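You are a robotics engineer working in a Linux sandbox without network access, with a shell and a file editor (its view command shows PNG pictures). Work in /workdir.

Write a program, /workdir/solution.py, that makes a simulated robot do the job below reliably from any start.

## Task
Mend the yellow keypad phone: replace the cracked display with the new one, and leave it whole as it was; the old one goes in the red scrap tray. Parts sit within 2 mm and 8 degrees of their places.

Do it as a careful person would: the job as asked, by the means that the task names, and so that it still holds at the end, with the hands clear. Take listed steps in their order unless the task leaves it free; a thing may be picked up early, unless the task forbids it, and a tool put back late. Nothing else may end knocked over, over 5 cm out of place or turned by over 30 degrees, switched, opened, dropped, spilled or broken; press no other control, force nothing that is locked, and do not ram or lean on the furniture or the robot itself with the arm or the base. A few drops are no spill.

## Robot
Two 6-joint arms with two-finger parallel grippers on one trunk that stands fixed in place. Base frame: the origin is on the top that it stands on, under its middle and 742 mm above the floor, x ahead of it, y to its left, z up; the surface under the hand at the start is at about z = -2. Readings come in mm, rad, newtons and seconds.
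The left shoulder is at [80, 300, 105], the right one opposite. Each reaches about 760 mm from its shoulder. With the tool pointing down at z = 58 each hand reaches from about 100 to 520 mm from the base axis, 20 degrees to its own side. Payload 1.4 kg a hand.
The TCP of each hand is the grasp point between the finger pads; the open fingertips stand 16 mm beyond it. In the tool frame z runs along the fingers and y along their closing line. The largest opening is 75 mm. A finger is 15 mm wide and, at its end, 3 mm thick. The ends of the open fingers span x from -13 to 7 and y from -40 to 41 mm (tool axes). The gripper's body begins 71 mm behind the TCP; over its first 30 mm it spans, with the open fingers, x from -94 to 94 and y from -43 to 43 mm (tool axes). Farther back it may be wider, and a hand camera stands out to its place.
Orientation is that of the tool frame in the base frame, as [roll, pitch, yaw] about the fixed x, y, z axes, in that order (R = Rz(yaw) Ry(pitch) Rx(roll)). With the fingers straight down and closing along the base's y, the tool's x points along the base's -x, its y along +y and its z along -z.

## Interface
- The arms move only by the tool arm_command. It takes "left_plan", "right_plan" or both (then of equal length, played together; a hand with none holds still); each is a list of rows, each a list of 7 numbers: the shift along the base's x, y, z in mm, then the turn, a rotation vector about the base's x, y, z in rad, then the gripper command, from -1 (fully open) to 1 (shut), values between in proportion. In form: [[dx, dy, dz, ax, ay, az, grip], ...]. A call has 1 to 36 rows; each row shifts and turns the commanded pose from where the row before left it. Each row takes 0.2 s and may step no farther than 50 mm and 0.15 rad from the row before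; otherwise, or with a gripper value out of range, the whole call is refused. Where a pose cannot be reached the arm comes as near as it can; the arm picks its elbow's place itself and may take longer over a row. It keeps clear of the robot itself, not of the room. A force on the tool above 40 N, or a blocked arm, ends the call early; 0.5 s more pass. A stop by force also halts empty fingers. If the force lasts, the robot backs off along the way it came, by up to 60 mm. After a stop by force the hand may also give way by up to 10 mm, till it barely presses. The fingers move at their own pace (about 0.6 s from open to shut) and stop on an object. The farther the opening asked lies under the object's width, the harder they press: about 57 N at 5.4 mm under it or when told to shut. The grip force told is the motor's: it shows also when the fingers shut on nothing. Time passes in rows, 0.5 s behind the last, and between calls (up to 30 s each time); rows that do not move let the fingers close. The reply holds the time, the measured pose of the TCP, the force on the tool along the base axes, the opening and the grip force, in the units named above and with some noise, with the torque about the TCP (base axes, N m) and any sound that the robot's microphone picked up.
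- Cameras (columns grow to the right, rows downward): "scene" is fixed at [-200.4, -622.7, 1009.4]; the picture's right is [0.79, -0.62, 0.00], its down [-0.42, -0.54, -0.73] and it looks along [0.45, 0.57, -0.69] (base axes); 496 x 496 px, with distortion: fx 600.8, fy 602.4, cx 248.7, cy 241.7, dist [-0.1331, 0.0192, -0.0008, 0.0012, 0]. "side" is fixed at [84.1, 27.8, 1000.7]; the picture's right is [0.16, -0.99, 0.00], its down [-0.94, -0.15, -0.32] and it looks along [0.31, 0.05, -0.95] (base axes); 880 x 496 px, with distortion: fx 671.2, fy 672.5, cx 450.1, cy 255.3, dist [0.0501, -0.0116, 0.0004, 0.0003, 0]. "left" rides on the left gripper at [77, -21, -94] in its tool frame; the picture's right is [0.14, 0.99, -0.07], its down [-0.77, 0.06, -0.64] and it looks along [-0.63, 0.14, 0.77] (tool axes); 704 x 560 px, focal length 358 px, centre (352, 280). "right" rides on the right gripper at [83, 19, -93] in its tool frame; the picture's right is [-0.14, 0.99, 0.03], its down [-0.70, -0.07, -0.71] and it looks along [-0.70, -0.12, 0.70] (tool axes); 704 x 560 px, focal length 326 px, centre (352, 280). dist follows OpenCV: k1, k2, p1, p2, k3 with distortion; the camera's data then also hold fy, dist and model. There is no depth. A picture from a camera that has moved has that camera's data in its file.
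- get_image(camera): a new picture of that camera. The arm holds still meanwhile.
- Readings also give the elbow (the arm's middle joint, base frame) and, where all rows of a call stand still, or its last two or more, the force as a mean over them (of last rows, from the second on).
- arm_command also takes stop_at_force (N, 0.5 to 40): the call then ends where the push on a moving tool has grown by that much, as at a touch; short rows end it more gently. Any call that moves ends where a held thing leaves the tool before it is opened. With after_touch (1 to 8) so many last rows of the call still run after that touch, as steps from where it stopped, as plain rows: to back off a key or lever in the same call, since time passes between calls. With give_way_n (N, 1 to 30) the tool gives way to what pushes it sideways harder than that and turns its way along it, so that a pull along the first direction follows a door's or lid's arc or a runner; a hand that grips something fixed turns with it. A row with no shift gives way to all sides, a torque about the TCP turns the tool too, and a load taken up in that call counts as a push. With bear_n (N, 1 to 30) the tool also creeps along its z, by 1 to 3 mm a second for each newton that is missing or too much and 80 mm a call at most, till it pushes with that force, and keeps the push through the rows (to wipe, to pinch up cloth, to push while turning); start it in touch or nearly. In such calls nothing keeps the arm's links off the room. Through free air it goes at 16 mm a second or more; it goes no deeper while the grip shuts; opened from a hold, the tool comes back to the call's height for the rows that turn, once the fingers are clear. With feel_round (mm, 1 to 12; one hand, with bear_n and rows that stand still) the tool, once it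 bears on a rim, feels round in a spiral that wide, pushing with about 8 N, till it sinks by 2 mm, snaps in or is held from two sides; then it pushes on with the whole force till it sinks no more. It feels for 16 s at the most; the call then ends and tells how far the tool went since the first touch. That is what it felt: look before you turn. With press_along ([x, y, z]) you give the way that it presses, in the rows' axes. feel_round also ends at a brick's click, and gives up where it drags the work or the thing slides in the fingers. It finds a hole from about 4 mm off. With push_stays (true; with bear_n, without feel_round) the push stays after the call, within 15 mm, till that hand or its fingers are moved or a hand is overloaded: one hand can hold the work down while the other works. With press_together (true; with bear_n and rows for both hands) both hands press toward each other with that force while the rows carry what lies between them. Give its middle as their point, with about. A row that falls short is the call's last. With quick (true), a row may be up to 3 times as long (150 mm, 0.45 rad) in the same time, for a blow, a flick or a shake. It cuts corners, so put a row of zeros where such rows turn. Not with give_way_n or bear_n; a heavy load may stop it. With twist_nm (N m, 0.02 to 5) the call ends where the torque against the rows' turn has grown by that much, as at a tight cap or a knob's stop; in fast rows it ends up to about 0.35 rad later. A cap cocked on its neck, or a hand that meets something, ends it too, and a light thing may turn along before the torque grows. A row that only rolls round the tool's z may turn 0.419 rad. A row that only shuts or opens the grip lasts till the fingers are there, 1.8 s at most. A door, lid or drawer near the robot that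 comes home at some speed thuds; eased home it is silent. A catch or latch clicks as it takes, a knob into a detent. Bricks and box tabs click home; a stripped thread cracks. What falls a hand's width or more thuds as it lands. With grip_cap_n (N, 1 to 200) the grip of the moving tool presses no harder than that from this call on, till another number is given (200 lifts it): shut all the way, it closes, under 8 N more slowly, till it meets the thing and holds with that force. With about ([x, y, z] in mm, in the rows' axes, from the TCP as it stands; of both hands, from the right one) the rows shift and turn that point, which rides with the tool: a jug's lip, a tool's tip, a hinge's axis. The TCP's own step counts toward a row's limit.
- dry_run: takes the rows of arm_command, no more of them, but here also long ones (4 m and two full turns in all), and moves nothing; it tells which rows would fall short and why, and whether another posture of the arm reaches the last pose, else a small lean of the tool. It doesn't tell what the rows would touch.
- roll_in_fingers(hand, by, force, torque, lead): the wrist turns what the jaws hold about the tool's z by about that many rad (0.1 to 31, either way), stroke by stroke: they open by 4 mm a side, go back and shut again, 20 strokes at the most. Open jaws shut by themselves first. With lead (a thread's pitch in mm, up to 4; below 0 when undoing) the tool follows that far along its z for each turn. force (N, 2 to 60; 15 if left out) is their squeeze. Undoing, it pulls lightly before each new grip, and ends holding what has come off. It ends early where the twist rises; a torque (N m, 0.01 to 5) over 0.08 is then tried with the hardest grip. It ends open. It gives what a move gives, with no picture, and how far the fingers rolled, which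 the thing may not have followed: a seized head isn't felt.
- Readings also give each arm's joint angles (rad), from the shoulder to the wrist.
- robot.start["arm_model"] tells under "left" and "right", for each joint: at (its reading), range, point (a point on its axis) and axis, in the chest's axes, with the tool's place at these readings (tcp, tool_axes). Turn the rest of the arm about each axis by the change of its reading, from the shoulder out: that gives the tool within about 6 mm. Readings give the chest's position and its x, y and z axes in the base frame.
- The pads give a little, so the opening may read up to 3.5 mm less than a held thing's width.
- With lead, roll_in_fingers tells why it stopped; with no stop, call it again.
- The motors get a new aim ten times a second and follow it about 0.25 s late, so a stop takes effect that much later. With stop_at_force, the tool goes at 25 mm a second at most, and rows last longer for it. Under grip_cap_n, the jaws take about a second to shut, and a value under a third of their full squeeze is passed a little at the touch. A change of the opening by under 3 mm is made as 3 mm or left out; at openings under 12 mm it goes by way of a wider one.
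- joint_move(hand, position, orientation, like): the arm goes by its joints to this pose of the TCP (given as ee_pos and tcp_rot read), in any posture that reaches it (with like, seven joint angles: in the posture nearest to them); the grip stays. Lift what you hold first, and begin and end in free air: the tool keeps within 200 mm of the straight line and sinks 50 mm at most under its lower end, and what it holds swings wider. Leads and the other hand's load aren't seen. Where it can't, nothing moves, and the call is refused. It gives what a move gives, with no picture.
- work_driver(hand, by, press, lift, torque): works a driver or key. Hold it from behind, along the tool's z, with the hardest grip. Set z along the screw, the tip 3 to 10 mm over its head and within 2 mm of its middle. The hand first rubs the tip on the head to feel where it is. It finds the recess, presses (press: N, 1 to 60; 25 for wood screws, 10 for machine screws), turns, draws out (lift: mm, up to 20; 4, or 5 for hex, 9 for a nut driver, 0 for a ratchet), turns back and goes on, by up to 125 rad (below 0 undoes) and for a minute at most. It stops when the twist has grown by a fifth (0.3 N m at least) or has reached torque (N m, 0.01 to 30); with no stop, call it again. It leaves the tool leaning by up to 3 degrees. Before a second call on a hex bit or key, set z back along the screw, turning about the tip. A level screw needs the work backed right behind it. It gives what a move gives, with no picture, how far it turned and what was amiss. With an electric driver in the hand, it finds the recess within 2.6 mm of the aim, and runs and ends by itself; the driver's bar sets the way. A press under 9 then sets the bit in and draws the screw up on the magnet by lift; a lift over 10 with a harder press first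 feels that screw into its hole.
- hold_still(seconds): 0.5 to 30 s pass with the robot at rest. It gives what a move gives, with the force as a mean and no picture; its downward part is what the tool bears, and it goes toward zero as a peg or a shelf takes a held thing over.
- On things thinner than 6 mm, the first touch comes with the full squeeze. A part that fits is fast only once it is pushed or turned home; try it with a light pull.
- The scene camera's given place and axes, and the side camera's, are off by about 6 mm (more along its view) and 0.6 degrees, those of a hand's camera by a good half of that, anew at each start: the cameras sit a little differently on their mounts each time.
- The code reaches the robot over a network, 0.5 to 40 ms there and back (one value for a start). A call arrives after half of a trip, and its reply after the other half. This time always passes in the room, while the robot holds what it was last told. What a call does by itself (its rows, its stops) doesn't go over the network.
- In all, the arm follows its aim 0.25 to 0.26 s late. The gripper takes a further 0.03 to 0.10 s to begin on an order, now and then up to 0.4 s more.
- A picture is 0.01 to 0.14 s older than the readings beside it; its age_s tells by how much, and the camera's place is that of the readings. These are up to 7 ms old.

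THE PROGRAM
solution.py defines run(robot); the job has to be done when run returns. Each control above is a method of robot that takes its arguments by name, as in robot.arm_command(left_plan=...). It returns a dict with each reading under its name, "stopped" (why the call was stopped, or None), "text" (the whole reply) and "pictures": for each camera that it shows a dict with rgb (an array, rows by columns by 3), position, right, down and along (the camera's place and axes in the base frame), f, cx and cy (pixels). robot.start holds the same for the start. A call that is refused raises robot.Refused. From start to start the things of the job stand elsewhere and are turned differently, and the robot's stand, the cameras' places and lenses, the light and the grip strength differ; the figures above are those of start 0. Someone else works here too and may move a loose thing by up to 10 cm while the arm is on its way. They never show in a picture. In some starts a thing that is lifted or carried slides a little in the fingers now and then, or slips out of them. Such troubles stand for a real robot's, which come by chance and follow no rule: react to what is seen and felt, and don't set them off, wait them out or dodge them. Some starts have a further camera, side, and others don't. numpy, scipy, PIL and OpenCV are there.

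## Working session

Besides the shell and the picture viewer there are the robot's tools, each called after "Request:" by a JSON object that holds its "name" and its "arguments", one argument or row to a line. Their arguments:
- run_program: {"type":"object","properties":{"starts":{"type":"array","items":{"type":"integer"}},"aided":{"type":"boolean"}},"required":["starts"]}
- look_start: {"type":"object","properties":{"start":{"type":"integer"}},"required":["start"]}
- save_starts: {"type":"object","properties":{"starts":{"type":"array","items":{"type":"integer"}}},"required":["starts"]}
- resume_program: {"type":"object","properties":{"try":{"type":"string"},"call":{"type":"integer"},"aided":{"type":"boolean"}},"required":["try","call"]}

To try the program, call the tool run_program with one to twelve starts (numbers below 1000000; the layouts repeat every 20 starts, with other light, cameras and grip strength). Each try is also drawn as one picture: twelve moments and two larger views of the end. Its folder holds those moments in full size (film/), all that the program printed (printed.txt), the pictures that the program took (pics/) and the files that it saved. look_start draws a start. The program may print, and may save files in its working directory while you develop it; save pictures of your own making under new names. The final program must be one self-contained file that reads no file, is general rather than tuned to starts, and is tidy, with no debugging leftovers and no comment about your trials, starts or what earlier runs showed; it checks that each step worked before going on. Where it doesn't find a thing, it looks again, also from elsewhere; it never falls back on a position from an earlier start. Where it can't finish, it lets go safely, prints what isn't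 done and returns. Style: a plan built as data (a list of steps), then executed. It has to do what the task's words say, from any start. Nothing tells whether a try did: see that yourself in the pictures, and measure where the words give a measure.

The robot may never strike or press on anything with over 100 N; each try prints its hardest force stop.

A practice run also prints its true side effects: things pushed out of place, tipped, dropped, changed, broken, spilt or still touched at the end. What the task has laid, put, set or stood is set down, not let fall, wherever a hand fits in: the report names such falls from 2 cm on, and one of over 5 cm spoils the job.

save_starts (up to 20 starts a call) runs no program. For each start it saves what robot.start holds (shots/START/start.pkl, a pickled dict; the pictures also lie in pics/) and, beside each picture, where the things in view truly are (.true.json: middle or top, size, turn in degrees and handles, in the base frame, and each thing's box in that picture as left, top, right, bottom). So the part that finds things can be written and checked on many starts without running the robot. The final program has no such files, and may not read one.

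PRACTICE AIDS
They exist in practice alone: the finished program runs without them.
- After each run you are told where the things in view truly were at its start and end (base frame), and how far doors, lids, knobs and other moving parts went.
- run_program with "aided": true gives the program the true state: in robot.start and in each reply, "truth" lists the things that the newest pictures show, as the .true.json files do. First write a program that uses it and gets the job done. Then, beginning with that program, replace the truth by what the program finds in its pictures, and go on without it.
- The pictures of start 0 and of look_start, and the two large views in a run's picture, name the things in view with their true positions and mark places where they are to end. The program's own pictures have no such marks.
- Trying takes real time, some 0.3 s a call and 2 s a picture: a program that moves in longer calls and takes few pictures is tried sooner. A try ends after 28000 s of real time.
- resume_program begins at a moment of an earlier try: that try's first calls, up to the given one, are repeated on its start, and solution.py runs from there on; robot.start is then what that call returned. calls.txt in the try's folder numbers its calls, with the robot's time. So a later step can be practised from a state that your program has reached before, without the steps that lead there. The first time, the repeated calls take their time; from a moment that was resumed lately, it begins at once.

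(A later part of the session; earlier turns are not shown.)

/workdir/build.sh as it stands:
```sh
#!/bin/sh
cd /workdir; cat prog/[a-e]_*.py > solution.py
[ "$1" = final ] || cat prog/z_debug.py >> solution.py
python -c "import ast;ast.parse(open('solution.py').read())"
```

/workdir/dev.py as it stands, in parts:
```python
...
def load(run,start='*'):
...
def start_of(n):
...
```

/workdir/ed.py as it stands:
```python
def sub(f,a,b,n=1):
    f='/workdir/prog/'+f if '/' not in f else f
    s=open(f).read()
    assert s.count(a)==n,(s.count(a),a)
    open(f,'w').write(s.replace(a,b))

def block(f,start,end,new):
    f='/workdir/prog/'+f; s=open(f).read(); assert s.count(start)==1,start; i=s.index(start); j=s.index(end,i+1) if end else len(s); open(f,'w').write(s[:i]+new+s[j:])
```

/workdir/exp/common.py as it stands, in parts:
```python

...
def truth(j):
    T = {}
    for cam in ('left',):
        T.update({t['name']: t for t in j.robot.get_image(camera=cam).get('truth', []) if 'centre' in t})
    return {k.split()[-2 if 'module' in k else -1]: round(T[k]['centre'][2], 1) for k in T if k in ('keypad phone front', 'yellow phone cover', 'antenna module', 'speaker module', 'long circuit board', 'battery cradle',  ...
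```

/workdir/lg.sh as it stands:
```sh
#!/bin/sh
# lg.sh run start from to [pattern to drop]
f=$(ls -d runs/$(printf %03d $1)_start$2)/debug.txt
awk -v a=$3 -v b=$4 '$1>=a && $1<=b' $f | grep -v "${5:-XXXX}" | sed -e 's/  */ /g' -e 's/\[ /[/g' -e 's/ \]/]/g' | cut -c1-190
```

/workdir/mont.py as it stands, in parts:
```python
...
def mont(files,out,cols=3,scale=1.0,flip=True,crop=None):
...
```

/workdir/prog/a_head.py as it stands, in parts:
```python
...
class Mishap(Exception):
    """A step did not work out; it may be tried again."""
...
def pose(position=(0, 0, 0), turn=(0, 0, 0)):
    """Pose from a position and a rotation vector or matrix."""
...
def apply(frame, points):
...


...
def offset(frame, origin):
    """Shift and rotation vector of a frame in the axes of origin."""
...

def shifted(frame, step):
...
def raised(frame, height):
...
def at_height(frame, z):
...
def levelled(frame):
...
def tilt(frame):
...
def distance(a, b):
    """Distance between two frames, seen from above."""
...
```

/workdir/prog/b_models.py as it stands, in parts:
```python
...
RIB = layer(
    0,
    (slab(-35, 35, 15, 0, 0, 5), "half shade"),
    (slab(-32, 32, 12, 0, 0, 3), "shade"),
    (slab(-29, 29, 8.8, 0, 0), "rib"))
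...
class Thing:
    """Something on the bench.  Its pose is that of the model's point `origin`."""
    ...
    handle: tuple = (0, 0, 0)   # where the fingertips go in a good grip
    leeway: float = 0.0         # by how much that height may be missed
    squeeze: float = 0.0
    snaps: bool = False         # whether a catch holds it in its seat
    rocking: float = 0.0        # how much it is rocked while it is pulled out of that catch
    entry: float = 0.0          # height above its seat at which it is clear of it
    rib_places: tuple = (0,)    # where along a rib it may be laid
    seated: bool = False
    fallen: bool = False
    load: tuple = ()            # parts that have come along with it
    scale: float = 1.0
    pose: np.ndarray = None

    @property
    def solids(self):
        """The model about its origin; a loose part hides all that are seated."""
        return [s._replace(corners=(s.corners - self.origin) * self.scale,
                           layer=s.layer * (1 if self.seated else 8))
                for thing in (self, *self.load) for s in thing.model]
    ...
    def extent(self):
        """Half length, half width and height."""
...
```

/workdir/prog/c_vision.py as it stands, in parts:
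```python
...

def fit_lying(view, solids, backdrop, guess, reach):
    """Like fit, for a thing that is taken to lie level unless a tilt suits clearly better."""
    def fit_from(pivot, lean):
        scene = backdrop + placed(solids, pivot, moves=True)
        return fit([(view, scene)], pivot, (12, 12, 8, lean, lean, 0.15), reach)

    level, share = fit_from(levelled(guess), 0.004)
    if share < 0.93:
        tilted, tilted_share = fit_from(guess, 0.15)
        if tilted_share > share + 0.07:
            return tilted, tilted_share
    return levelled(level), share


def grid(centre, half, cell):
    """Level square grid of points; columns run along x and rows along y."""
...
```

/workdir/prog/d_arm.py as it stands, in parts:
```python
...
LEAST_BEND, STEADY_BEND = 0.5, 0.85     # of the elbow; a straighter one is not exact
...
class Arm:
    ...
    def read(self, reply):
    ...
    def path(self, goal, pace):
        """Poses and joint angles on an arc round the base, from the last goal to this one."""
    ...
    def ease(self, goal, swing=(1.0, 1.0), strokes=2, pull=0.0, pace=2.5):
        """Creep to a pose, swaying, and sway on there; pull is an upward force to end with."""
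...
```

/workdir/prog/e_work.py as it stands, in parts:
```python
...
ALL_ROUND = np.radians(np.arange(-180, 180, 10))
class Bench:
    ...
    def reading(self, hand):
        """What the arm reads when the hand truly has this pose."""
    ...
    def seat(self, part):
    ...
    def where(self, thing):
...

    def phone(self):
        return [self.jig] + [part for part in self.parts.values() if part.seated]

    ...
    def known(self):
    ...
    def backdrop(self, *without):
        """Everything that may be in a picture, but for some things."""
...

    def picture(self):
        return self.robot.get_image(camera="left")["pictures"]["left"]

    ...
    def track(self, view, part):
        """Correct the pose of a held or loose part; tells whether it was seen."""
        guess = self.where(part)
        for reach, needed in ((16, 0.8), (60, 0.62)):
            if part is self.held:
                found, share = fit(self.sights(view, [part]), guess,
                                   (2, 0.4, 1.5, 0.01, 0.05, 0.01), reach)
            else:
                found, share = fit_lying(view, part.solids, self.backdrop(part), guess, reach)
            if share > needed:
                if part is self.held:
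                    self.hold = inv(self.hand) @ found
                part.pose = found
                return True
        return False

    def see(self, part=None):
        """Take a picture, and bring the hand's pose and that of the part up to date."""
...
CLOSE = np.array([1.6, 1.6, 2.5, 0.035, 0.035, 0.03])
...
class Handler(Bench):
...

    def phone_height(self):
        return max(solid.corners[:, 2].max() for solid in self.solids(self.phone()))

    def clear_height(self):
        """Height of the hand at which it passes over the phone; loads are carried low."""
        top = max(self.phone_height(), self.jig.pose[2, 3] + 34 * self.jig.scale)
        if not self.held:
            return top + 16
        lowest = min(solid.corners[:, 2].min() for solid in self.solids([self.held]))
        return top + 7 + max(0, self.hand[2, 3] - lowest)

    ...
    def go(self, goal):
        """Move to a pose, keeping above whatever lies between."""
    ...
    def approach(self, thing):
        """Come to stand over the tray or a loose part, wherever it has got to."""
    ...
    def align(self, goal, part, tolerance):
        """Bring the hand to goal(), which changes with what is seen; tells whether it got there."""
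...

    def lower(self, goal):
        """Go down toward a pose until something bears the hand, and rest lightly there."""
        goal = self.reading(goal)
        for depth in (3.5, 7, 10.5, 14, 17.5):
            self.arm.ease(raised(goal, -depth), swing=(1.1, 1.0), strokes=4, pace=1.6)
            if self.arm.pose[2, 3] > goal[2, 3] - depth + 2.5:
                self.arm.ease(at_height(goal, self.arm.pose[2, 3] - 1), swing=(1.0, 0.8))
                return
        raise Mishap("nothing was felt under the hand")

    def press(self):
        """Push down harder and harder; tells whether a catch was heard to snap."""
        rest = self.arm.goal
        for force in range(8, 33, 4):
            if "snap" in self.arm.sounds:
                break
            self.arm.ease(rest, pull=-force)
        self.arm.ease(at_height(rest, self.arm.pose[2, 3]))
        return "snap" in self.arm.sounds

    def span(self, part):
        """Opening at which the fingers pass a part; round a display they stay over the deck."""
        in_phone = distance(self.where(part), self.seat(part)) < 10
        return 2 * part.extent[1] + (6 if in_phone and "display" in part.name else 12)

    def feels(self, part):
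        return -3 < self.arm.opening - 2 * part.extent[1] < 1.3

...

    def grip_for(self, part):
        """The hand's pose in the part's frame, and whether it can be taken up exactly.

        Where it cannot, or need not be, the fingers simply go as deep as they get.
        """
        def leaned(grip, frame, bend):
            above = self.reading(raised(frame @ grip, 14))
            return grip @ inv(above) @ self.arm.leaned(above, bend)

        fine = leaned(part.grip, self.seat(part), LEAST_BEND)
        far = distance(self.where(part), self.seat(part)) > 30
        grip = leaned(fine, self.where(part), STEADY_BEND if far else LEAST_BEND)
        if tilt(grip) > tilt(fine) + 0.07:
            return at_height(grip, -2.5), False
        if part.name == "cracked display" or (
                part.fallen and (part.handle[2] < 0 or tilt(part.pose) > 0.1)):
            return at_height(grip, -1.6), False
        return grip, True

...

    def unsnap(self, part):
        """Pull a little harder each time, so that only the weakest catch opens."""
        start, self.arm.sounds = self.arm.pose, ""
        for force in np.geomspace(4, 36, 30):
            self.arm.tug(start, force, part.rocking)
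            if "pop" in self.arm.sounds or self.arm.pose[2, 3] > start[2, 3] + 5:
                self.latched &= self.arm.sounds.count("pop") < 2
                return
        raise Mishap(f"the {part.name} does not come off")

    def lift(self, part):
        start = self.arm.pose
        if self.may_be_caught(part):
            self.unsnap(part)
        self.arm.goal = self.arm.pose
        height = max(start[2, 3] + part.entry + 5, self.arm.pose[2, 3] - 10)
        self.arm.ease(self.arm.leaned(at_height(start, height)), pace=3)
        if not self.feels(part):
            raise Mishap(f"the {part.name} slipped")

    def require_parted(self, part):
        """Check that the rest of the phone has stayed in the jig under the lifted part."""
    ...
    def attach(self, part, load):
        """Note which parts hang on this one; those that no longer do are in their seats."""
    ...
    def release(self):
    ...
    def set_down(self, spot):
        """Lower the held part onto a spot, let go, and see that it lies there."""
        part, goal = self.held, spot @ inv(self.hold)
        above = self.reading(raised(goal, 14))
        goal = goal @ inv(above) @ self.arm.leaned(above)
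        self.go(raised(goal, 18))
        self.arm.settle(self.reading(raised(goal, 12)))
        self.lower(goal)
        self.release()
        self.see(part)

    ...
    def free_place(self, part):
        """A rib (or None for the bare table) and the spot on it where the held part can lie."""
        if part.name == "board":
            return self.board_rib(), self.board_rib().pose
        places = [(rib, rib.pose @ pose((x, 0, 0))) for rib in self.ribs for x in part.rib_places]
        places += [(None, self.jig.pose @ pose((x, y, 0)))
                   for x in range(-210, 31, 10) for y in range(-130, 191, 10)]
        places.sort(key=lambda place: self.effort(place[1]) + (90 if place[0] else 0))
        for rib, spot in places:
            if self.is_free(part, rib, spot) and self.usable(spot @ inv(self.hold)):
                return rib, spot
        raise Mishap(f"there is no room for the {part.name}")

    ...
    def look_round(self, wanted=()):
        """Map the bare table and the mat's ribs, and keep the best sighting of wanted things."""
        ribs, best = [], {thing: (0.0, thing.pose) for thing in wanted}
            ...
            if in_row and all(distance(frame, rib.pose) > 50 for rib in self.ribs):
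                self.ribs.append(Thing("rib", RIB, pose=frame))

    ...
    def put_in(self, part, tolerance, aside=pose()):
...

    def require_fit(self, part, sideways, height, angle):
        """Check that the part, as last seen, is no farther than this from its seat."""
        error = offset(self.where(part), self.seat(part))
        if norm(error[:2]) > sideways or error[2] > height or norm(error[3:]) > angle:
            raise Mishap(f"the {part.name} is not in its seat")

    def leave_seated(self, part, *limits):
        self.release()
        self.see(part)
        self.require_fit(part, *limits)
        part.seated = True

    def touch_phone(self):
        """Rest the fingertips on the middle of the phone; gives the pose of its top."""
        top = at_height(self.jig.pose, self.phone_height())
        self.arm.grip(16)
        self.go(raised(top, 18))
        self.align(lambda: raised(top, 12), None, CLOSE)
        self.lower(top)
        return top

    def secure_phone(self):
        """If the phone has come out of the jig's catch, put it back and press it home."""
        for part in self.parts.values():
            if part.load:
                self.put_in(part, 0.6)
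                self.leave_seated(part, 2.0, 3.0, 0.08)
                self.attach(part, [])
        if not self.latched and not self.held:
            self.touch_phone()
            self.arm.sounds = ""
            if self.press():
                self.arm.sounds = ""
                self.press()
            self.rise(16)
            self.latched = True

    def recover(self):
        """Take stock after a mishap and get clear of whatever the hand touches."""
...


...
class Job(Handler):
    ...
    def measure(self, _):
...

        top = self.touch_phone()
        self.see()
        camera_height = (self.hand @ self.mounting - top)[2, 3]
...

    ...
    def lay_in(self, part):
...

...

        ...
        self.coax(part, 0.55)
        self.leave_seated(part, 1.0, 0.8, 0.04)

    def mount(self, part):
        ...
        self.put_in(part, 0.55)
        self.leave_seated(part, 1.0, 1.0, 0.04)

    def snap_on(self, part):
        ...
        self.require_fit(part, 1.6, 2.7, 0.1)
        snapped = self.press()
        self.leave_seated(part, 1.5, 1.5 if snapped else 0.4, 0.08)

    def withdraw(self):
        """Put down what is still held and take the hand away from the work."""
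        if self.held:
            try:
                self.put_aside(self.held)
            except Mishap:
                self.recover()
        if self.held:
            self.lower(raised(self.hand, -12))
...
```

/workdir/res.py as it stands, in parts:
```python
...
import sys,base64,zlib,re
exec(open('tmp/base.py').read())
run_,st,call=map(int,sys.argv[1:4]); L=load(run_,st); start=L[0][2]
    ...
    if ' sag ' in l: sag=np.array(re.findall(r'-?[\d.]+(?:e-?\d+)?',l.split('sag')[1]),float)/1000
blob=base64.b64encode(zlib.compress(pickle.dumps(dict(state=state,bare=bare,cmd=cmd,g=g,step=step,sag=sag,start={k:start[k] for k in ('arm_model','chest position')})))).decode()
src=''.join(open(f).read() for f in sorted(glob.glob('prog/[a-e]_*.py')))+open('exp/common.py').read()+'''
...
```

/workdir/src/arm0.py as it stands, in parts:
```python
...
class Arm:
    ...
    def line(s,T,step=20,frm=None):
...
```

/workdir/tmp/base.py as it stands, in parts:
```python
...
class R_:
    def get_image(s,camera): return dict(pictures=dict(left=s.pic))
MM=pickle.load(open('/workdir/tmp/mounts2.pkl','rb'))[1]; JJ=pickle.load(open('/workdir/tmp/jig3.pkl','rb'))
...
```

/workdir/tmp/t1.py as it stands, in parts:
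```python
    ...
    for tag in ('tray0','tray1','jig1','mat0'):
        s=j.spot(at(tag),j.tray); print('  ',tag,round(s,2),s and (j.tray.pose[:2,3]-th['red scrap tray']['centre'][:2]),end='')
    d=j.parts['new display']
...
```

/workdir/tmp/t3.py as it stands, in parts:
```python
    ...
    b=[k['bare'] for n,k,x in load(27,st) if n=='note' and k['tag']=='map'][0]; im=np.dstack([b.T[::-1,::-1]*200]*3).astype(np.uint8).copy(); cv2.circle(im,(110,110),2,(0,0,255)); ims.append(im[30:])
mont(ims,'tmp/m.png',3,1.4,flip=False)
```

```bash
cd /workdir && cat > tmp/t.py <<'E'
exec(open('tmp/base.py').read())
ims=[]
for n in range(20):
    s,th=start_of(n); ph=th['yellow phone cover']; c=np.array(ph['centre']); 
    if n==0: print({k:v for k,v in ph.items() if k!='box'})
    yaw=np.radians([v for k,v in ph.items() if 'turn' in k or 'yaw' in k][0]+90); F=pose(c-(0,0,32.5),(0,0,yaw))
    p=s['pictures']['scene']; R=np.array([p['right'],p['down'],p['along']])
    xs=np.arange(200,-280,-2.4); ys=np.arange(420,-240,-2.4); Y,X=np.meshgrid(ys,xs); P=apply(F,np.dstack([X,Y,0*X])).reshape(-1,3)
    K=np.array([[p['f'],0,p['cx']],[0,p.get('fy',p['f']),p['cy']],[0,0,1]])
    u=cv2.projectPoints((P-p['position'])@R.T,np.zeros(3),np.zeros(3),K,np.array(p.get('dist',[0]*5),float))[0].reshape(*X.shape,2).astype(np.float32)
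    im=cv2.remap(np.ascontiguousarray(p['rgb'][:,:,::-1]),u,None,cv2.INTER_LINEAR)
    for y in (190,290): cv2.line(im,(int((420-y)/2.4),0),(int((420-y)/2.4),199),(0,0,255),1)
    cv2.putText(im,str(n),(3,14),0,.5,(0,0,255)); ims.append(im)
    print(n,np.round(apply(inv(F),th['red scrap tray']['centre'])[:2]),round(np.degrees(yaw)),end='; ')
mont(ims,'tmp/m.png',5,flip=False)
E
python - < tmp/t.py
```

```text
{'name': 'yellow phone cover', 'centre': [360.0, 244.0, 31.0], 'size': [47.0, 109.0, 14.0], 'yaw': -86.0, 'tilt': 0, 'foot_top_z': [24.0, 38.0]}
0 [ 75. 149.] 4; 1 [107. 147.] -5; 2 [ 68. 165.] -7; 3 [ 94. 114.] -6; 4 [ 62. 164.] -3; 5 [ 90. 171.] -5; 6 [105. 138.] 14; 7 [ 80. 165.] 8; 8 [ 94. 165.] 14; 9 [ 91. 165.] 14; 10 [ 93. 162.] -1; 11 [ 69. 100.] -5; 12 [ 97. 134.] -5; 13 [ 73. 129.] 5; 14 [102. 128.] -6; 15 [107. 147.] 6; 16 [ 93. 129.] 12; 17 [107. 133.] -8; 18 [102. 150.] 0; 19 [ 65. 143.] -2; 
```

View /workdir/tmp/m.png

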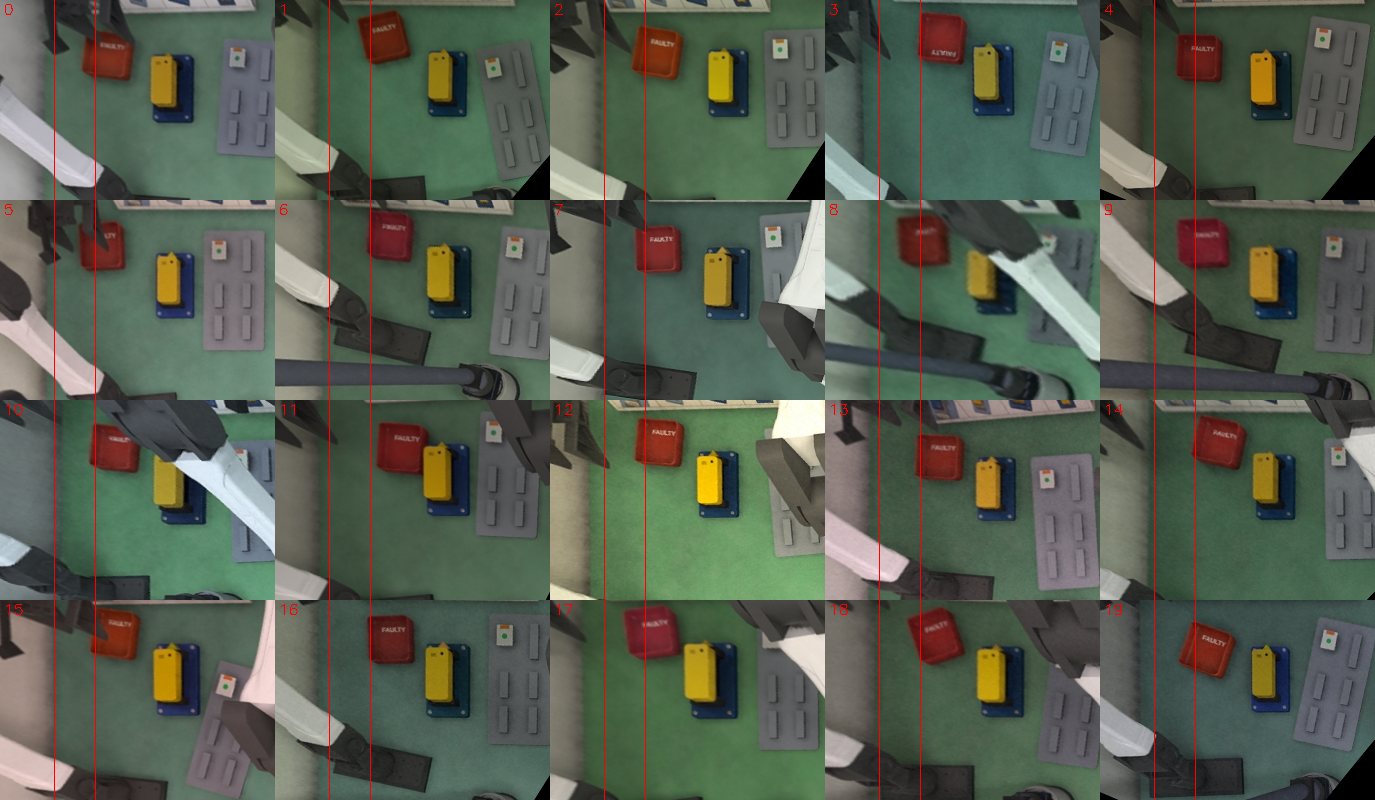

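```bash
cd /workdir && cp -r prog prog_v2 && cat > tmp/t.py <<'E'
from ed import *
f='prog/c_vision.py'
sub(f,'''def fit_lying(view, solids, backdrop, guess, reach):''','''def fit_lying(view, solids, backdrop, guess, reach, rise=8.0):''')
sub(f,'''(12, 12, 8, lean, lean, 0.15)''','''(12, 12, rise, lean, lean, 0.15)''')
f='prog/b_models.py'
sub(f,'''    fallen: bool = False
''','''    fallen: bool = False
    misses: int = 0             # grips that have failed since it was last lifted
''')
f='prog/e_work.py'
sub(f,'''    def phone(self):
''','''    def is_near_seat(self, part, within):
        return distance(self.where(part), self.seat(part)) < within

    def phone(self):
''')
sub(f,'''    def picture(self):
''','''    def ground(self, points, without):
        """Height of the table, or of what is known to stand on it, at some points."""
        heights = np.full(points.shape[:-1], self.jig.pose[2, 3])
        for thing in {*self.known(), *self.ribs} - {without}:
            frame = self.where(thing)
            local = apply(inv(frame), points)[..., :2]
            for solid in thing.solids:
                low, high = solid.corners.min(axis=0), solid.corners.max(axis=0)
                over = ((low[:2] < local) & (local < high[:2])).all(axis=-1)
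                heights[over] = np.maximum(heights[over], frame[2, 3] + high[2])
        return heights

    def picture(self):
''')
sub(f,'''        guess = self.where(part)
        for reach''','''        guess = self.where(part)
        rise = 0.1 if self.is_near_seat(part, 5) and not part.fallen else 8
        for reach''')
sub(f,'''self.backdrop(part), guess, reach)''','''self.backdrop(part), guess, reach, rise)''')
sub(f,'''self.ribs.append(Thing("rib", RIB, pose=frame))''','''self.ribs.append(Thing("rib", RIB[-1:], pose=frame))''')
sub(f,'range(-130, 191, 10)','range(-130, 181, 10)')
block(f,'    def lower(self, goal):','    def press(self):','''    def feel_down(self, goal, farthest):
        """Go down past a pose until something bears the hand; tells whether it rests there."""
        goal = self.reading(goal)
        for depth in np.arange(3.5, farthest + 1, 3.5):
            self.arm.ease(raised(goal, -depth), swing=(1.1, 1.0), strokes=4, pace=1.6)
            if self.arm.pose[2, 3] > goal[2, 3] - depth + 2.5:
                self.arm.ease(at_height(goal, self.arm.pose[2, 3] - 1), swing=(1.0, 0.8))
                return True
        return False

    def lower(self, goal):
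        if not self.feel_down(goal, 17.5):
            raise Mishap("nothing was felt under the hand")

    def bed_down(self):
        """Press both fingertips down alike; rocking from one to the other tells the roll for it."""
        rest, ends = at_height(self.arm.goal, self.arm.pose[2, 3]), []
        for roll in (-0.05, 0.05):
            self.arm.ease(rest @ pose(turn=(roll, 0, 0)), pull=-8, pace=8)
            ends.append(offset(self.arm.pose, rest))
        roll = (ends[0][3] + ends[1][3]) / 2 + (ends[0][2] - ends[1][2]) / (self.arm.opening + 6)
        self.arm.ease(rest @ pose(turn=(roll, 0, 0)), pull=-14, pace=8)

''')
block(f,'    def span(self, part):','    def feels(self, part):','''    def span(self, part):
        """Opening at which the fingers pass a part; round a display they stay over the deck."""
        tight = part.fallen or "display" in part.name and self.is_near_seat(part, 10)
        return 2 * part.extent[1] + (6 if tight else 12)

''')
block(f,'    def grip_for(self, part):','    def unsnap(self, part):','''    def hindrance(self, part, shifts):
        """Places along a fallen part, and by how much the things round it would keep the
        fingertips above its underside there, if it were moved by each of the shifts."""
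        reach = max(part.extent[0] - 9, 0)
        places = np.r_[part.grip[0, 3], np.linspace(-reach, reach, 11)]
        tips = [[(place + x, side * (part.extent[1] + y), max(x - 7, 0))
                 for x in (-7, 0, 7, 15) for y in (1, 4, 7.5) for side in (-1, 1)]
                for place in places]
        tips = apply(part.pose, tips) + np.reshape(shifts, (-1, 1, 1, 3))
        return places, np.maximum((self.ground(tips, part) - tips[..., 2]).max(axis=2) - 3, 0)

    def drag(self, part):
        """Draw a fallen part with the fingertips toward where there is more room for them."""
        shifts = np.array([(length * np.cos(angle), length * np.sin(angle), 0)
                           for length in (8, 16, 24, 32) for angle in ALL_ROUND[::3]])
        body = apply(part.pose, grid(0, 1, 0.25).reshape(-1, 3) * part.extent)
        bottom = np.maximum(body[:, 2], self.ground(body, part))
        climbs = (self.ground(body + shifts[:, None], part) - bottom).max(axis=1)
        climbs = np.maximum.accumulate(np.maximum(climbs - 2, 0).reshape(4, -1)).ravel()
        costs = climbs + self.hindrance(part, shifts)[1].mean(axis=1) + 0.05 * norm(shifts, axis=1)
        shift = shifts[costs.argmin()]
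        shift *= min(2, 2 * part.extent[0] / norm(shift))   # the fingertips slide half the way
        self.touch(levelled(part.pose @ pose((0, 0, part.extent[2]))), part)
        self.arm.ease(pose(shift) @ raised(self.arm.goal, -5), strokes=4)
        self.recover()

    def make_room(self, part):
        for count in range(3):
            stubborn = count == 0 and part.misses > 1
            if not stubborn and self.hindrance(part, (0, 0, 0))[1].min() == 0:
                return
            self.drag(part)
            self.arm.grip(self.span(part))
            self.approach(part)

    def grip_for(self, part):
        """The hand's pose in the part's frame, and whether it can be taken up exactly.

        Where it cannot, or need not be, the fingers simply go as deep as they get.
        """
        def leaned(grip, frame, bend):
            above = self.reading(raised(frame @ grip, 14))
            return grip @ inv(above) @ self.arm.leaned(above, bend)

        fine = leaned(part.grip, self.seat(part), LEAST_BEND)
        if part.fallen:
            places, hindrance = self.hindrance(part, (0, 0, 0))
            fine[0, 3] = places[np.argmin(30 * hindrance + np.abs(places - places[0]))]
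        steady = not part.fallen and not self.is_near_seat(part, 30)
        grip = leaned(fine, self.where(part), STEADY_BEND if steady else LEAST_BEND)
        if tilt(grip) > tilt(fine) + 0.07:
            return at_height(grip, -2.5), False
        if part.name == "cracked display" or (
                part.fallen and (part.handle[2] < 0 or tilt(part.pose) > 0.1 or part.misses > 1)):
            return at_height(grip, -1.6), False
        return grip, True

    def take(self, part):
        """Get a part into the fingers and clear of what it lay on."""
        if self.held is not part:
            self.grasp(part)
            self.lift(part)
        if self.may_be_caught(part, within=30):
            self.require_parted(part)
        self.see(part)

    def may_be_caught(self, part, within=5):
        return part.snaps and not part.load and self.is_near_seat(part, within)

    def grasp(self, part):
        self.arm.grip(self.span(part))
        if not part.seated:
            self.approach(part)
        if part.fallen:
            self.make_room(part)
        part.misses += 1
        grip, exact = self.grip_for(part)
        if abs(self.arm.width - self.span(part)) > 3:
            self.arm.grip(self.span(part))
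        clearance = part.extent[2] - grip[2, 3] + (7 if exact else 9)
        self.go(raised(self.where(part) @ grip, clearance + 5))
        if not self.align(lambda: self.where(part) @ raised(grip, clearance), part, CLOSE):
            raise Mishap(f"the hand does not come to rest over the {part.name}")
        if exact:
            tolerance = np.r_[1.5, 1.5, 0.55 * part.leeway, CLOSE[3:]]
            if not self.align(lambda: self.where(part) @ grip, part, tolerance):
                raise Mishap(f"the fingers do not come to rest beside the {part.name}")
        elif part.fallen and self.feel_down(part.pose @ grip, 3.5):
            self.bed_down()
        else:
            self.arm.ease(self.reading(self.where(part) @ grip), swing=(1.1, 0.9), strokes=4)
        self.arm.grip(0, part.squeeze)
        if not self.feels(part):
            part.pose, part.seated = self.where(part), False
            raise Mishap(f"the fingers missed the {part.name}")
        self.see(part)
        self.hold, self.held = inv(self.hand) @ self.where(part), part
        part.seated = part.fallen = False

''')
sub(f,'''            raise Mishap(f"the {part.name} slipped")
''','''            raise Mishap(f"the {part.name} slipped")
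        part.misses = 0
''')
block(f,'    def require_fit(self','    def recover(self):','''    def require_fit(self, part, sideways, height, angle):
        """Check that the part, as last seen, is no farther than this from its seat."""
        error = offset(self.where(part), self.seat(part))
        if norm(error[:2]) > sideways or error[2] > height or norm(error[3:]) > angle:
            raise Mishap(f"the {part.name} is not in its seat")

    def require_seated(self, part, sideways, angle):
        """Look at a part that was let go in its seat; if it stands proud, it appears shifted."""
        part.pose = at_height(part.pose, self.seat(part)[2, 3])
        self.see(part)
        self.require_fit(part, sideways, 1, angle)
        part.seated = True

    def touch(self, top, part=None):
        """Rest the fingertips on a place on top of the phone or of a loose part."""
        self.arm.grip(16)
        self.go(raised(top, 18))
        self.align(lambda: raised(top, 12), None, CLOSE)
        self.lower(top)

    def secure_phone(self):
        """If the phone has come out of the jig's catch, put it back and press it home."""
        for part in self.parts.values():
            if part.load:
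                self.put_in(part, 0.6)
                self.release()
                self.require_seated(part, 3.5, 0.08)
                self.attach(part, [])
        if not self.latched and not self.held:
            self.touch(self.phone_top())
            self.arm.sounds = ""
            if self.press():
                self.arm.sounds = ""
                self.press()
            self.rise(16)
            self.latched = True

''')
sub(f,'def touch(self, top, part=None):','def touch(self, top):')
sub(f,'part.extent[2]))), part)','part.extent[2]))))')
sub(f,'''    def phone_height(self):
        return max(solid.corners[:, 2].max() for solid in self.solids(self.phone()))
''','''    def phone_top(self):
        height = max(solid.corners[:, 2].max() for solid in self.solids(self.phone()))
        return at_height(self.jig.pose, height)
''')
sub(f,'top = max(self.phone_height(),','top = max(self.phone_top()[2, 3],')
sub(f,'''        top = self.touch_phone()
''','''        top = self.phone_top()
        self.touch(top)
''')
sub(f,'''        self.leave_seated(part, 1.0, 0.8, 0.04)''','''        self.release()
        self.require_seated(part, 1.0, 0.04)''')
sub(f,'''        self.leave_seated(part, 1.0, 1.0, 0.04)''','''        self.require_fit(part, 1.0, 1.0, 0.1)
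        self.release()
        self.require_seated(part, 1.0, 0.04)''')
sub(f,'''        snapped = self.press()
        self.leave_seated(part, 1.5, 1.5 if snapped else 0.4, 0.08)
''','''        snapped = self.press()
        self.release()
        if not snapped:
            self.touch(raised(self.seat(part), part.extent[2]))
            snapped = self.press()
            self.rise(12)
            self.arm.grip(self.span(part))
        if not snapped:
            raise Mishap(f"the {part.name} does not snap in")
        self.require_seated(part, 2.0, 0.1)
''')
E
python - < tmp/t.py; sed -i 's/Thing(.rib., \?RIB, \?pose=q)/Thing("rib",RIB[-1:],pose=q)/' res.py tmp/base.py; grep -h "misfit" runs/037*/debug.txt runs/027*/debug.txt | grep "board\|display" | sed 's/  */ /g' | cut -c1-120; grep -h -B6 "misfit board" runs/037*/debug.txt | grep "hold" | sed 's/  */ /g' | cut -c1-170
```

```text
374 751 misfit new display free [ 0.64 0.02 -1.03 0. 0. -0.12]
402 809 misfit board free [ 0.4 0.02 -0.08 0. 0. 0.1 ]
305 595 misfit new display free [ 0.74 -0.09 -1.17 0. 0. 0.05]
300 596 misfit new display free [ 0.29 -0.28 -0.39 0. 0. -0.2 ]
328 652 misfit board free [ 0.31 0.05 0.11 0. 0. -0. ]
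279 603 misfit new display free [ 0.74 -0.54 0.27]
308 667 misfit board held [0.05 1.56 0.13]
311 671 misfit board free [0.37 1.86 1.56]
326 704 misfit board free [0.1 0.13 0.78]
238 500 misfit new display free [ 0.34 -0.61 0.64]
265 567 misfit new display free [ 0.48 -0.69 1.08]
288 615 misfit board held [0.49 1.63 0.13]
291 620 misfit board free [0.13 1.43 1.12]
305 649 misfit board free [ 0.42 -0.28 1.01]
220 469 misfit new display free [ 0.74 -0.64 0.38]
243 517 misfit board held [0.11 1.81 0.09]
246 522 misfit board free [0.76 2.59 2.29]
246 503 misfit new display free [1.47 1.01 1.17]
274 566 misfit new display free [1.52 0.79 1.64]
317 658 misfit new display free [0.7 0.22 2.92]
345 722 misfit new display free [0.44 0.44 3.07]
379 799 misfit new display free [0.72 0.27 2.91]
407 863 misfit new display free [0.64 0.34 3.13]
396 798 see [0.99, 0.94] hold [-2.82 0.1 -1.4 -0.09 -0.05 -0.04] seat [ 0.68 -0.34 6.26 0.15 0.01 -0.37]
399 806 see [0.98, 0.92] hold [-3.02 0.07 -1.26 -0.19 -0.18 -0.05] seat [ 0.5 0.04 0.1 -0.32 0.07 0.17]
322 641 see [0.99, 0.9] hold [-1.7 0.08 -1.52 -0.12 -0.29 -0.2 ] seat [-0.65 -0.78 5.74 0.23 -0.13 -0.16]
325 649 see [0.96, 0.9] hold [-1.7 0.1 -1.6 -0.08 -0.51 -0.17] seat [ 0.31 0.04 0.43 -0.19 0.22 0.03]Traceback (most recent call last):
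  File "<stdin>", line 39, in <module>
  File "/workdir/ed.py", line 8, in block
    f='/workdir/prog/'+f; s=open(f).read(); assert s.count(start)==1,start; i=s.index(start); j=s.index(end,i+1) if end else len(s); open(f,'w').write(s[:i]+new+s[j:])
                            ~~~~^^^
FileNotFoundError: [Errno 2] No such file or directory: '/workdir/prog/prog/e_work.py'
```

```bash
cd /workdir && cat ed.py; cat > ed.py <<'E'
import os
def _p(f): return '/workdir/prog/'+os.path.basename(f)
def sub(f,a,b):
    f=_p(f); s=open(f).read(); assert s.count(a)==1,(s.count(a),a); open(f,'w').write(s.replace(a,b))
def block(f,start,end,new):
    f=_p(f); s=open(f).read(); assert s.count(start)==1,start; i=s.index(start); j=s.index(end,i+1) if end else len(s); open(f,'w').write(s[:i]+new+s[j:])
E
cp prog_v2/*.py prog/; python - < tmp/t.py; ./build.sh
```

```text
def sub(f,a,b,n=1):
    f='/workdir/prog/'+f if '/' not in f else f
    s=open(f).read()
    assert s.count(a)==n,(s.count(a),a)
    open(f,'w').write(s.replace(a,b))

def block(f,start,end,new):
    f='/workdir/prog/'+f; s=open(f).read(); assert s.count(start)==1,start; i=s.index(start); j=s.index(end,i+1) if end else len(s); open(f,'w').write(s[:i]+new+s[j:])
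```

```bash
cd /workdir && ./lg.sh 37 13 317 324; ./lg.sh 37 3 288 296; python res.py 37 13 319
```

```text
317 617 see [0.88, 0.88] hand-part [-2.33 0.09 -1.37 0.09 -0.05 -0.13]
317 617 lift board
319 621 see [0.96] hold [-2.29 0.1 -1.39 0.44 -0.04 -0.12]
320 623 travel [219. 51. 39.] 3 [2.04 -1.47 -0.03 -0.26 -0.16 -0.17]
321 626 HEARD None stopped in row 8 (left hand): the held thing left the tool; the commanded pose is now the measured one [-0.4, 0.4, 0.3]
321 626 !! MISHAP the arm stopped (stopped in row 8 (left hand): the held thing left the tool; the commanded pose is now the measured one) 
321 626 recover
323 630 == mount board
323 630 hover board
323 630 grasp board
324 632 grip 50.3 50.2
324 632 approach board
288 555 grip 0 33.8
289 555 see [0.98] hand-part [-0.46 0.01 1.83 0.07 0.07 0.13]
289 555 lift new display
291 558 see [0.98] hold [-0.29 0.04 1.6 -0.11 -0.17 0.09]
292 560 travel [213. 140. 45.] 1 [-0.87 -0.73 1.02 -0.12 -0.1 -0.29]
293 563 HEARD None stopped in row 9 (left hand): the held thing left the tool; the commanded pose is now the measured one [-0.2, 0.4, -0.1]
293 563 !! MISHAP the arm stopped (stopped in row 9 (left hand): the held thing left the tool; the commanded pose is now the measured one) 
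293 563 recover
295 568 == lay_in new display
295 568 hover new display
295 568 grasp new display
296 569 grip 46.6 46.5
296 569 approach new display
('mount', 'board') board 319
```

Request:
{"name": "resume_program", "arguments": {
  "try": "037_start13",
  "call": 319
}}

```text
start 13: the program ran to its end; ended at 910 s after 145 calls; force stops 0; side effects: none; picture: runs/042_start13/film.png
truly, at the start (base frame, mm): new display middle [342.0, 76.0, 10.0], turned -81.0 degrees; keypad phone front middle [310.0, 199.0, 25.0], turned -85.0 degrees; yellow phone cover middle [310.0, 199.0, 30.0], turned -85.0 degrees; red scrap tray top [371.0, 334.0, 2.0], turned -87.0 degrees; small main board middle [411.0, -241.0, 11.0], turned -85.0 degrees; red scrap tray middle [371.0, 334.0, 9.0], turned -87.0 degrees; rear camera middle [473.0, -255.0, 12.0], turned -85.0 degrees; phone earpiece middle [469.0, -207.0, 11.0], turned -85.0 degrees; small phone frame middle [289.0, -254.0, 11.0], turned -85.0 degrees; blue parts mat middle [350.0, -194.0, 4.0], turned -85.0 degrees; large shield middle [404.0, -169.0, 11.0], turned -85.0 degrees; sim reader middle [338.0, -172.0, 11.0], turned -85.0 degrees; front camera middle [465.0, -159.0, 12.0], turned -85.0 degrees; vibration motor middle [282.0, -177.0, 11.0], turned -85.0 degrees; leaflet middle [575.0, 193.0, 124.0], turned -81.0 degrees; small shield middle [400.0, -117.0, 11.0], turned -85.0 degrees
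truly, at the end (base frame, mm): new display middle [329.0, 200.0, 25.0], turned -85.0 degrees; long circuit board middle [310.0, 199.0, 27.0], turned -85.0 degrees; blue phone battery middle [307.0, 199.0, 32.0], turned -85.0 degrees; keypad phone front middle [310.0, 199.0, 25.0], turned -85.0 degrees; speaker module middle [347.0, 202.0, 31.0], turned -86.0 degrees; antenna module middle [270.0, 195.0, 31.0], turned -85.0 degrees; battery cradle middle [307.0, 198.0, 30.0], turned -85.0 degrees; yellow phone cover middle [310.0, 199.0, 30.0], turned -85.0 degrees; cracked display middle [375.0, 334.0, 4.0], turned -85.0 degrees; red scrap tray top [371.0, 335.0, 2.0], turned -87.0 degrees; small main board middle [411.0, -241.0, 11.0], turned -85.0 degrees; rear camera middle [473.0, -255.0, 12.0], turned -85.0 degrees; phone earpiece middle [469.0, -207.0, 11.0], turned -85.0 degrees; red scrap tray middle [371.0, 335.0, 9.0], turned -87.0 degrees; small phone frame middle [289.0, -254.0, 11.0], turned -85.0 degrees; blue parts mat middle [350.0, -194.0, 4.0], turned -85.0 degrees
done
```

```bash
cd /workdir && ./lg.sh 42 13 0 75 "settle\|travel"; grep "misfit\|MISHAP\|==" runs/042_start13/debug.txt | sed 's/  */ /g' | cut -c1-130 | tail -22
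```

```text
 1 0 == mount board
 1 0 hover board
 2 0 see [0.97] hold [-2.29 0.11 -1.39 0.47 -0.03 -0.11]
 5 626 see [0.85, 0.9] hold [-2.3 0.12 -1.48 0.54 -0.15 -0.13] seat [2.49 1.31 11.67 0.02 -0.02 0.12]
 10 643 see [0.83, 0.93] hold [-2.33 0.13 -1.46 0.57 -0.18 -0.09] seat [0.55 -0.1 7.5 -0.18 -0.12 -0.07]
 12 650 lowered [-0.3 -0.18 -0.01 -0.01 -0.01 0.05]
 13 650 see [0.84, 0.93] hold [-2.49 0.11 -1.48 0.49 -0.31 -0.05] seat [-0.34 -0.25 0.15 0.12 0.05 -0.06]
 13 650 misfit board held [-0.34 -0.25 0.15 0.12 0.05 -0.06]
 13 650 release
 14 651 grip 50.3 50.5
 16 654 see [0.83, 0.96] hand-part [-2.65 0.46 6.98 0.59 -0.22 -0.12] seat [-0.23 -0.22 -0.01 0. 0. -0.02]
 16 654 misfit board free [-0.23 -0.22 -0.01 0. 0. -0.02]
 16 654 == snap_on cradle
 16 654 hover cradle
 16 654 grasp cradle
 17 655 grip 50.3 50.5
 17 655 approach cradle
 25 672 see [0.93, 0.92] hand-part [20.58 -0.1 11.9 0.12 0.01 -0.09]
 28 680 see [0.92, 0.92] hand-part [19.6 -0.3 1.4 0.13 0.07 0.1]
 29 682 grip 0 37.2
 30 682 see [0.9, 0.9] hand-part [19.7 -0. 1.37 0.13 0.07 0.41]
 30 682 lift cradle
 32 685 see [0.88] hold [19.7 -0.01 1.41 0.12 -0.11 0.37]
 35 691 see [0.96, 0.9] hold [19.78 0. 1.32 0.06 -0.28 0.39] seat [-1.46 -4.05 12.69 -1.21 0.68 0.01]
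 39 702 see [0.95, 0.94] hold [19.8 0.02 1.3 0.16 -0.24 0.35] seat [0.27 0.52 6.04 -0.09 -0.07 0.02]
 41 710 lowered [0.18 0.27 1.76 0.03 -0.07 -0.04]
 42 710 see [0.96, 0.92] hold [19.9 -0. 1.14 -0.11 -0.47 0.29] seat [-0.17 0. 2.03 0.23 0.12 0.04]
 42 710 misfit cradle held [-0.17 0. 2.03 0.23 0.12 0.04]
 42 710 press
 48 721 HEARD snap None [-3.2, 0.0, 23.3]
 49 724 release
 50 725 grip 50.3 50.2
 52 728 see [0.97, 0.89, 0.89] hand-part [19.84 -0.09 14.24 -0.61 -0.52 0.32] seat [0.24 0.29 0.03 0. 0. -0.01]
 52 728 misfit cradle free [0.24 0.29 0.03 0. 0. -0.01]
 52 728 == snap_on speaker
 52 728 hover speaker
 52 728 grasp speaker
 53 729 grip 50.0 50.2
 53 729 approach speaker
 59 740 see [1.0] hand-part [-0.19 1.53 13.7 -0.19 -0.04 -0.05]
 62 749 see [0.93, 0.94] hand-part [0.28 0.95 2.32 -0.07 -0.09 -0.16]
 63 750 grip 0 37.6
 64 750 see [0.97] hand-part [0.32 0.04 2.41 0.04 -0.14 -0.43]
 64 750 lift speaker
 66 753 see [0.81] hold [0.38 0.05 2.36 0.04 -0.44 -0.41]
 69 759 see [0.91, 0.99] hold [0.48 0.05 2.25 0.06 -0.62 -0.42] seat [1.71 -0.28 11.83 0.63 -0.15 0.26]
 74 774 see [0.96, 0.95] hold [0.47 0.05 2.25 0.07 -0.76 -0.42] seat [0.2 -0.13 5.2 -0.03 0.11 -0.29]
 1 0 == mount board
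 13 650 misfit board held [-0.34 -0.25 0.15 0.12 0.05 -0.06]
 16 654 misfit board free [-0.23 -0.22 -0.01 0. 0. -0.02]
 16 654 == snap_on cradle
 42 710 misfit cradle held [-0.17 0. 2.03 0.23 0.12 0.04]
 52 728 misfit cradle free [ 0.24 0.29 0.03 0. 0. -0.01]
 52 728 == snap_on speaker
 77 781 misfit speaker held [ 0.01 -0.17 1.2 -0.04 -0.08 -0.18]
 85 795 misfit speaker free [ 0.04 -0.01 -0. 0. 0. -0.68]
 85 795 == snap_on antenna
108 840 misfit antenna held [-0.16 0.28 1.13 -0.19 -0.25 0.09]
116 853 misfit antenna free [-0.02 -0.06 0. 0. 0. -0.05]
116 853 == snap_on cover
138 898 misfit cover held [ 0.54 0.16 1.14 -0.3 0.04 -0.11]
145 910 misfit cover free [ 0.05 0.02 -0.03 0. 0. -0.05]
```

```bash
cd /workdir && ./lg.sh 37 13 324 330; ./lg.sh 37 3 296 301; python res.py 37 13 326
```

```text
324 632 grip 50.3 50.2
324 632 approach board
325 633 travel [293. 143. 48.] 3 [1.13 -0.8 -2.57 0.23 -0.28 -0.16]
326 633 LOST board [0.12, 0.14, 0.26, 0.33]
326 633 spot board 0.68 [0.12, 0.14, 0.26, 0.33, 0.59, 0.68, 0.41, 0.44, 0.06, 0.08, 0.07, 0.1, 0.12, 0.12, 0.16, 0.16, 0.57, 0.68, 0.41, 0.43, 0.11, 0.1, 0.1, 0.14, 0.33, 0.33, 0.47, 0.48, 
327 639 travel [294. 142. 48.] 3 [0.14 -1. -2.37 0.02 -0.11 0.29]
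328 641 travel [275. 121. 48.] 3 [-1.08 -1.49 -3.75 0.38 0.07 -0.19]
330 643 travel [273. 119. 23.] 8 [-0.67 0.28 -5.31 0.28 0.19 -0.21]
296 569 grip 46.6 46.5
296 569 approach new display
297 570 travel [311. 98. 52.] 1 [0.13 0.35 -1.02 0.34 -0.01 -0.58]
298 570 LOST new display [0.23, 0.23, 0.26, 0.29]
298 570 spot new display 1.0 [0.23, 0.23, 0.26, 0.29, 0.4, 1.0, 0.35, 0.49, 0.14, 0.18, 0.2, 0.16, 0.16, 0.13, 0.1, 0.05, 0.4, 0.98, 0.18, 0.56, 0.22, 0.19, 0.24, 0.24, 0.19, 0.2, 0.22, 0.3,
299 579 travel [275. 117. 52.] 1 [0.72 0.22 0.57 0.11 -0.23 -0.66]
301 581 travel [275. 116. 23.] 18 [0.26 0.92 2.19 -0.21 -0.16 -0.41]
('mount', 'board') None 326
```

Request:
{"name": "resume_program", "arguments": {
  "try": "037_start13",
  "call": 326
}}

```text
start 13: the program ran to its end; ended at 2942 s after 754 calls; force stops 0; side effects: none; picture: runs/043_start13/film.png
truly, at the start (base frame, mm): new display middle [342.0, 76.0, 10.0], turned -81.0 degrees; keypad phone front middle [310.0, 199.0, 25.0], turned -85.0 degrees; yellow phone cover middle [310.0, 199.0, 30.0], turned -85.0 degrees; red scrap tray top [371.0, 334.0, 2.0], turned -87.0 degrees; small main board middle [411.0, -241.0, 11.0], turned -85.0 degrees; red scrap tray middle [371.0, 334.0, 9.0], turned -87.0 degrees; rear camera middle [473.0, -255.0, 12.0], turned -85.0 degrees; phone earpiece middle [469.0, -207.0, 11.0], turned -85.0 degrees; small phone frame middle [289.0, -254.0, 11.0], turned -85.0 degrees; blue parts mat middle [350.0, -194.0, 4.0], turned -85.0 degrees; large shield middle [404.0, -169.0, 11.0], turned -85.0 degrees; sim reader middle [338.0, -172.0, 11.0], turned -85.0 degrees; front camera middle [465.0, -159.0, 12.0], turned -85.0 degrees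; vibration motor middle [282.0, -177.0, 11.0], turned -85.0 degrees; leaflet middle [575.0, 193.0, 124.0], turned -81.0 degrees; small shield middle [400.0, -117.0, 11.0], turned -85.0 degrees
truly, at the end (base frame, mm): new display middle [329.0, 200.0, 25.0], turned -85.0 degrees; key mat middle [288.0, 197.0, 25.0], turned -85.0 degrees; long circuit board middle [317.0, 187.0, 29.0], turned -87.0 degrees; blue phone battery middle [270.0, 378.0, 2.0], turned -85.0 degrees; keypad phone front middle [310.0, 199.0, 25.0], turned -85.0 degrees; speaker module middle [180.0, 141.0, 1.0], turned -85.0 degrees; antenna module middle [217.0, 152.0, 1.0], turned -85.0 degrees; battery cradle middle [270.0, 378.0, 0.0], turned -85.0 degrees; yellow phone cover middle [250.0, 298.0, 5.0], turned -85.0 degrees; cracked display middle [375.0, 334.0, 4.0], turned -85.0 degrees; red scrap tray top [371.0, 335.0, 2.0], turned -87.0 degrees; red scrap tray middle [371.0, 335.0, 9.0], turned -87.0 degrees; small main board middle [411.0, -241.0, 11.0], turned -85.0 degrees; rear camera middle [473.0, -255.0, 12.0], turned -85.0 degrees; phone earpiece middle [469.0, -207.0, 11.0], turned -85.0 degrees; small phone frame middle [289.0, -254.0, 11.0], turned -85.0 degrees
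mount board: the hand does not come to rest over the board
mount board: the hand does not come to rest over the board
mount board: the hand does not come to rest over the board
mount board: the hand does not come to rest over the board
mount board: the hand does not come to rest over the board
mount board: the hand does not come to rest over the board
mount board: the hand does not come to rest over the board
```

```bash
cd /workdir && ./lg.sh 43 13 0 60 "settle\|travel"; grep "MISHAP\|==" runs/043_start13/debug.txt | sed 's/  */ /g' | cut -c1-130 | tail -22
```

```text
 1 0 == mount board
 1 0 hover board
 1 0 grasp board
 2 634 grip 44.3 44.5
 2 634 approach board
 4 636 LOST board [0.29, 0.27, 0.3, 0.47]
 4 636 spot board 0.95 [0.29, 0.27, 0.3, 0.47, 0.0, 0.0, 0.04, 0.15, 0.0, 0.0, 0.0, 0.0, 0.4, 0.42, 0.84, 0.95, 0.05, 0.03, 0.08, 0.11, 0.0, 0.0, 0.04, 0.08, 0.83, 0.95, 0.4, 0.32, 0.12, 0.0
 17 674 see [0.74, 0.74, 0.9, 0.97] hand-part [13.12 43.1 9.68 0.25 2.12 -1.43] seat [6.16 -1.97 1.52 -0.5 -2.13 -0.49]
 26 704 see [0.72, 0.72, 0.89, 0.97] hand-part [13.19 43.6 9.57 0.32 -0.08 -1.23] seat [6.2 -1.98 1.45 -0.52 -2.16 -0.5]
 35 732 see [0.7, 0.7, 0.89, 0.96] hand-part [13.27 44.33 10.15 0.17 -0. -1.18] seat [6.19 -1.98 1.49 -0.43 -2.13 -0.5]
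 44 761 see [0.69, 0.69, 0.87, 0.97] hand-part [13.82 46.2 9.71 0.16 0.12 -1.19] seat [6.2 -1.94 1.46 -0.5 -2.17 -0.48]
 53 790 see [0.68, 0.68, 0.88, 0.98] hand-part [14.75 47.73 8.99 0.21 0.04 -1.14] seat [6.21 -1.97 1.51 -0.42 -2.14 -0.49]
 1 0 == mount board
 62 818 !! MISHAP the hand does not come to rest over the board 
 65 828 == mount board
124 1008 !! MISHAP the hand does not come to rest over the board 
127 1017 == mount board
250 1394 !! MISHAP the hand does not come to rest over the board 
253 1404 == mount board
376 1783 !! MISHAP the hand does not come to rest over the board 
379 1792 == mount board
502 2171 !! MISHAP the hand does not come to rest over the board 
505 2179 == mount board
628 2556 !! MISHAP the hand does not come to rest over the board 
631 2565 == mount board
754 2942 !! MISHAP the hand does not come to rest over the board 
```

```bash
cd /workdir && cat > tmp/t.py <<'E'
import pickle,glob,re,collections
C=collections.Counter()
for f in glob.glob('runs/*/log.pkl'):
    for n,k,r in pickle.load(open(f,'rb')):
        for l in str(r.get('text','')).split('\n'):
            if re.match(r'(left|right)_|chest|time',l): continue
            C[re.sub(r'-?\d+\.?\d*','#',l)[:230], bool(r.get('stopped'))]+=1
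for k,v in C.most_common(40): print(v,k)
E
python - < tmp/t.py
```

```text
Traceback (most recent call last):
  File "<stdin>", line 4, in <module>
ValueError: too many values to unpack (expected 3)
```

```bash
cd /workdir && sed -i "s#glob.glob('runs/\*/log.pkl')#glob.glob('runs/0[1-9]*/log.pkl')#" tmp/t.py && python - < tmp/t.py
```

```text
12292 ("left joints allow a turn about the tool's z of: [#, #]", False)
4146 ('', False)
3888 ('taken', False)
398 ('the left forearm leant on something, up to # N', False)
186 ('heard: pop', False)
154 ('heard: snap', False)
141 ('stops so far: #', False)
108 ('every row is in reach', False)
53 ('stops so far: #, the hardest at # N', False)
33 ("left joints allow a turn about the tool's z of: [#, #]", True)
27 ("left hand would fall short: row #, # (row #: the arm would meet the robot's body; short by # mm and # rad; no clear posture reaches the last pose from here; it does with the tool turned by [#, #, #] rad about the base axes)", False)
26 ('stopped in row # (left hand): the held thing left the tool; the commanded pose is now the measured one', True)
16 ("left hand would fall short: row # (row #: the arm would meet the robot's body; short by # mm and # rad; no clear posture reaches the last pose from here; it does with the tool turned by [#, #, #] rad about the base axes)", False)
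7 ('heard: pop, pop', False)
6 ("left hand out of reach, approached as far as the arm can: row # (row #: the arm would meet the robot's body; short by # mm and # rad)", False)
6 ('the left forearm leant on something, up to # N', True)
6 ('stops so far: #', True)
6 ('stopped in row # (left hand): the arm was blocked; the commanded pose is now the measured one', True)
5 ("left hand would fall short: row #, # (row #: the arm would meet the robot's body; short by # mm and # rad; no clear posture reaches the last pose from here)", False)
4 ('stops so far: #, the hardest at # N', True)
4 ('heard: pop, pop, pop', False)
4 ('the left tool went since the first touch: [#, #, #]', False)
1 ('stopped in row # (left hand): the force on the tool passed its limit at # N (the readings are from after the stop); the commanded pose is now the measured one', True)
1 ('heard: snap, pop', False)
1 ("left hand would fall short: row # (row #: the arm would meet the robot's body; short by # mm and # rad; no clear posture reaches the last pose from here)", False)
```

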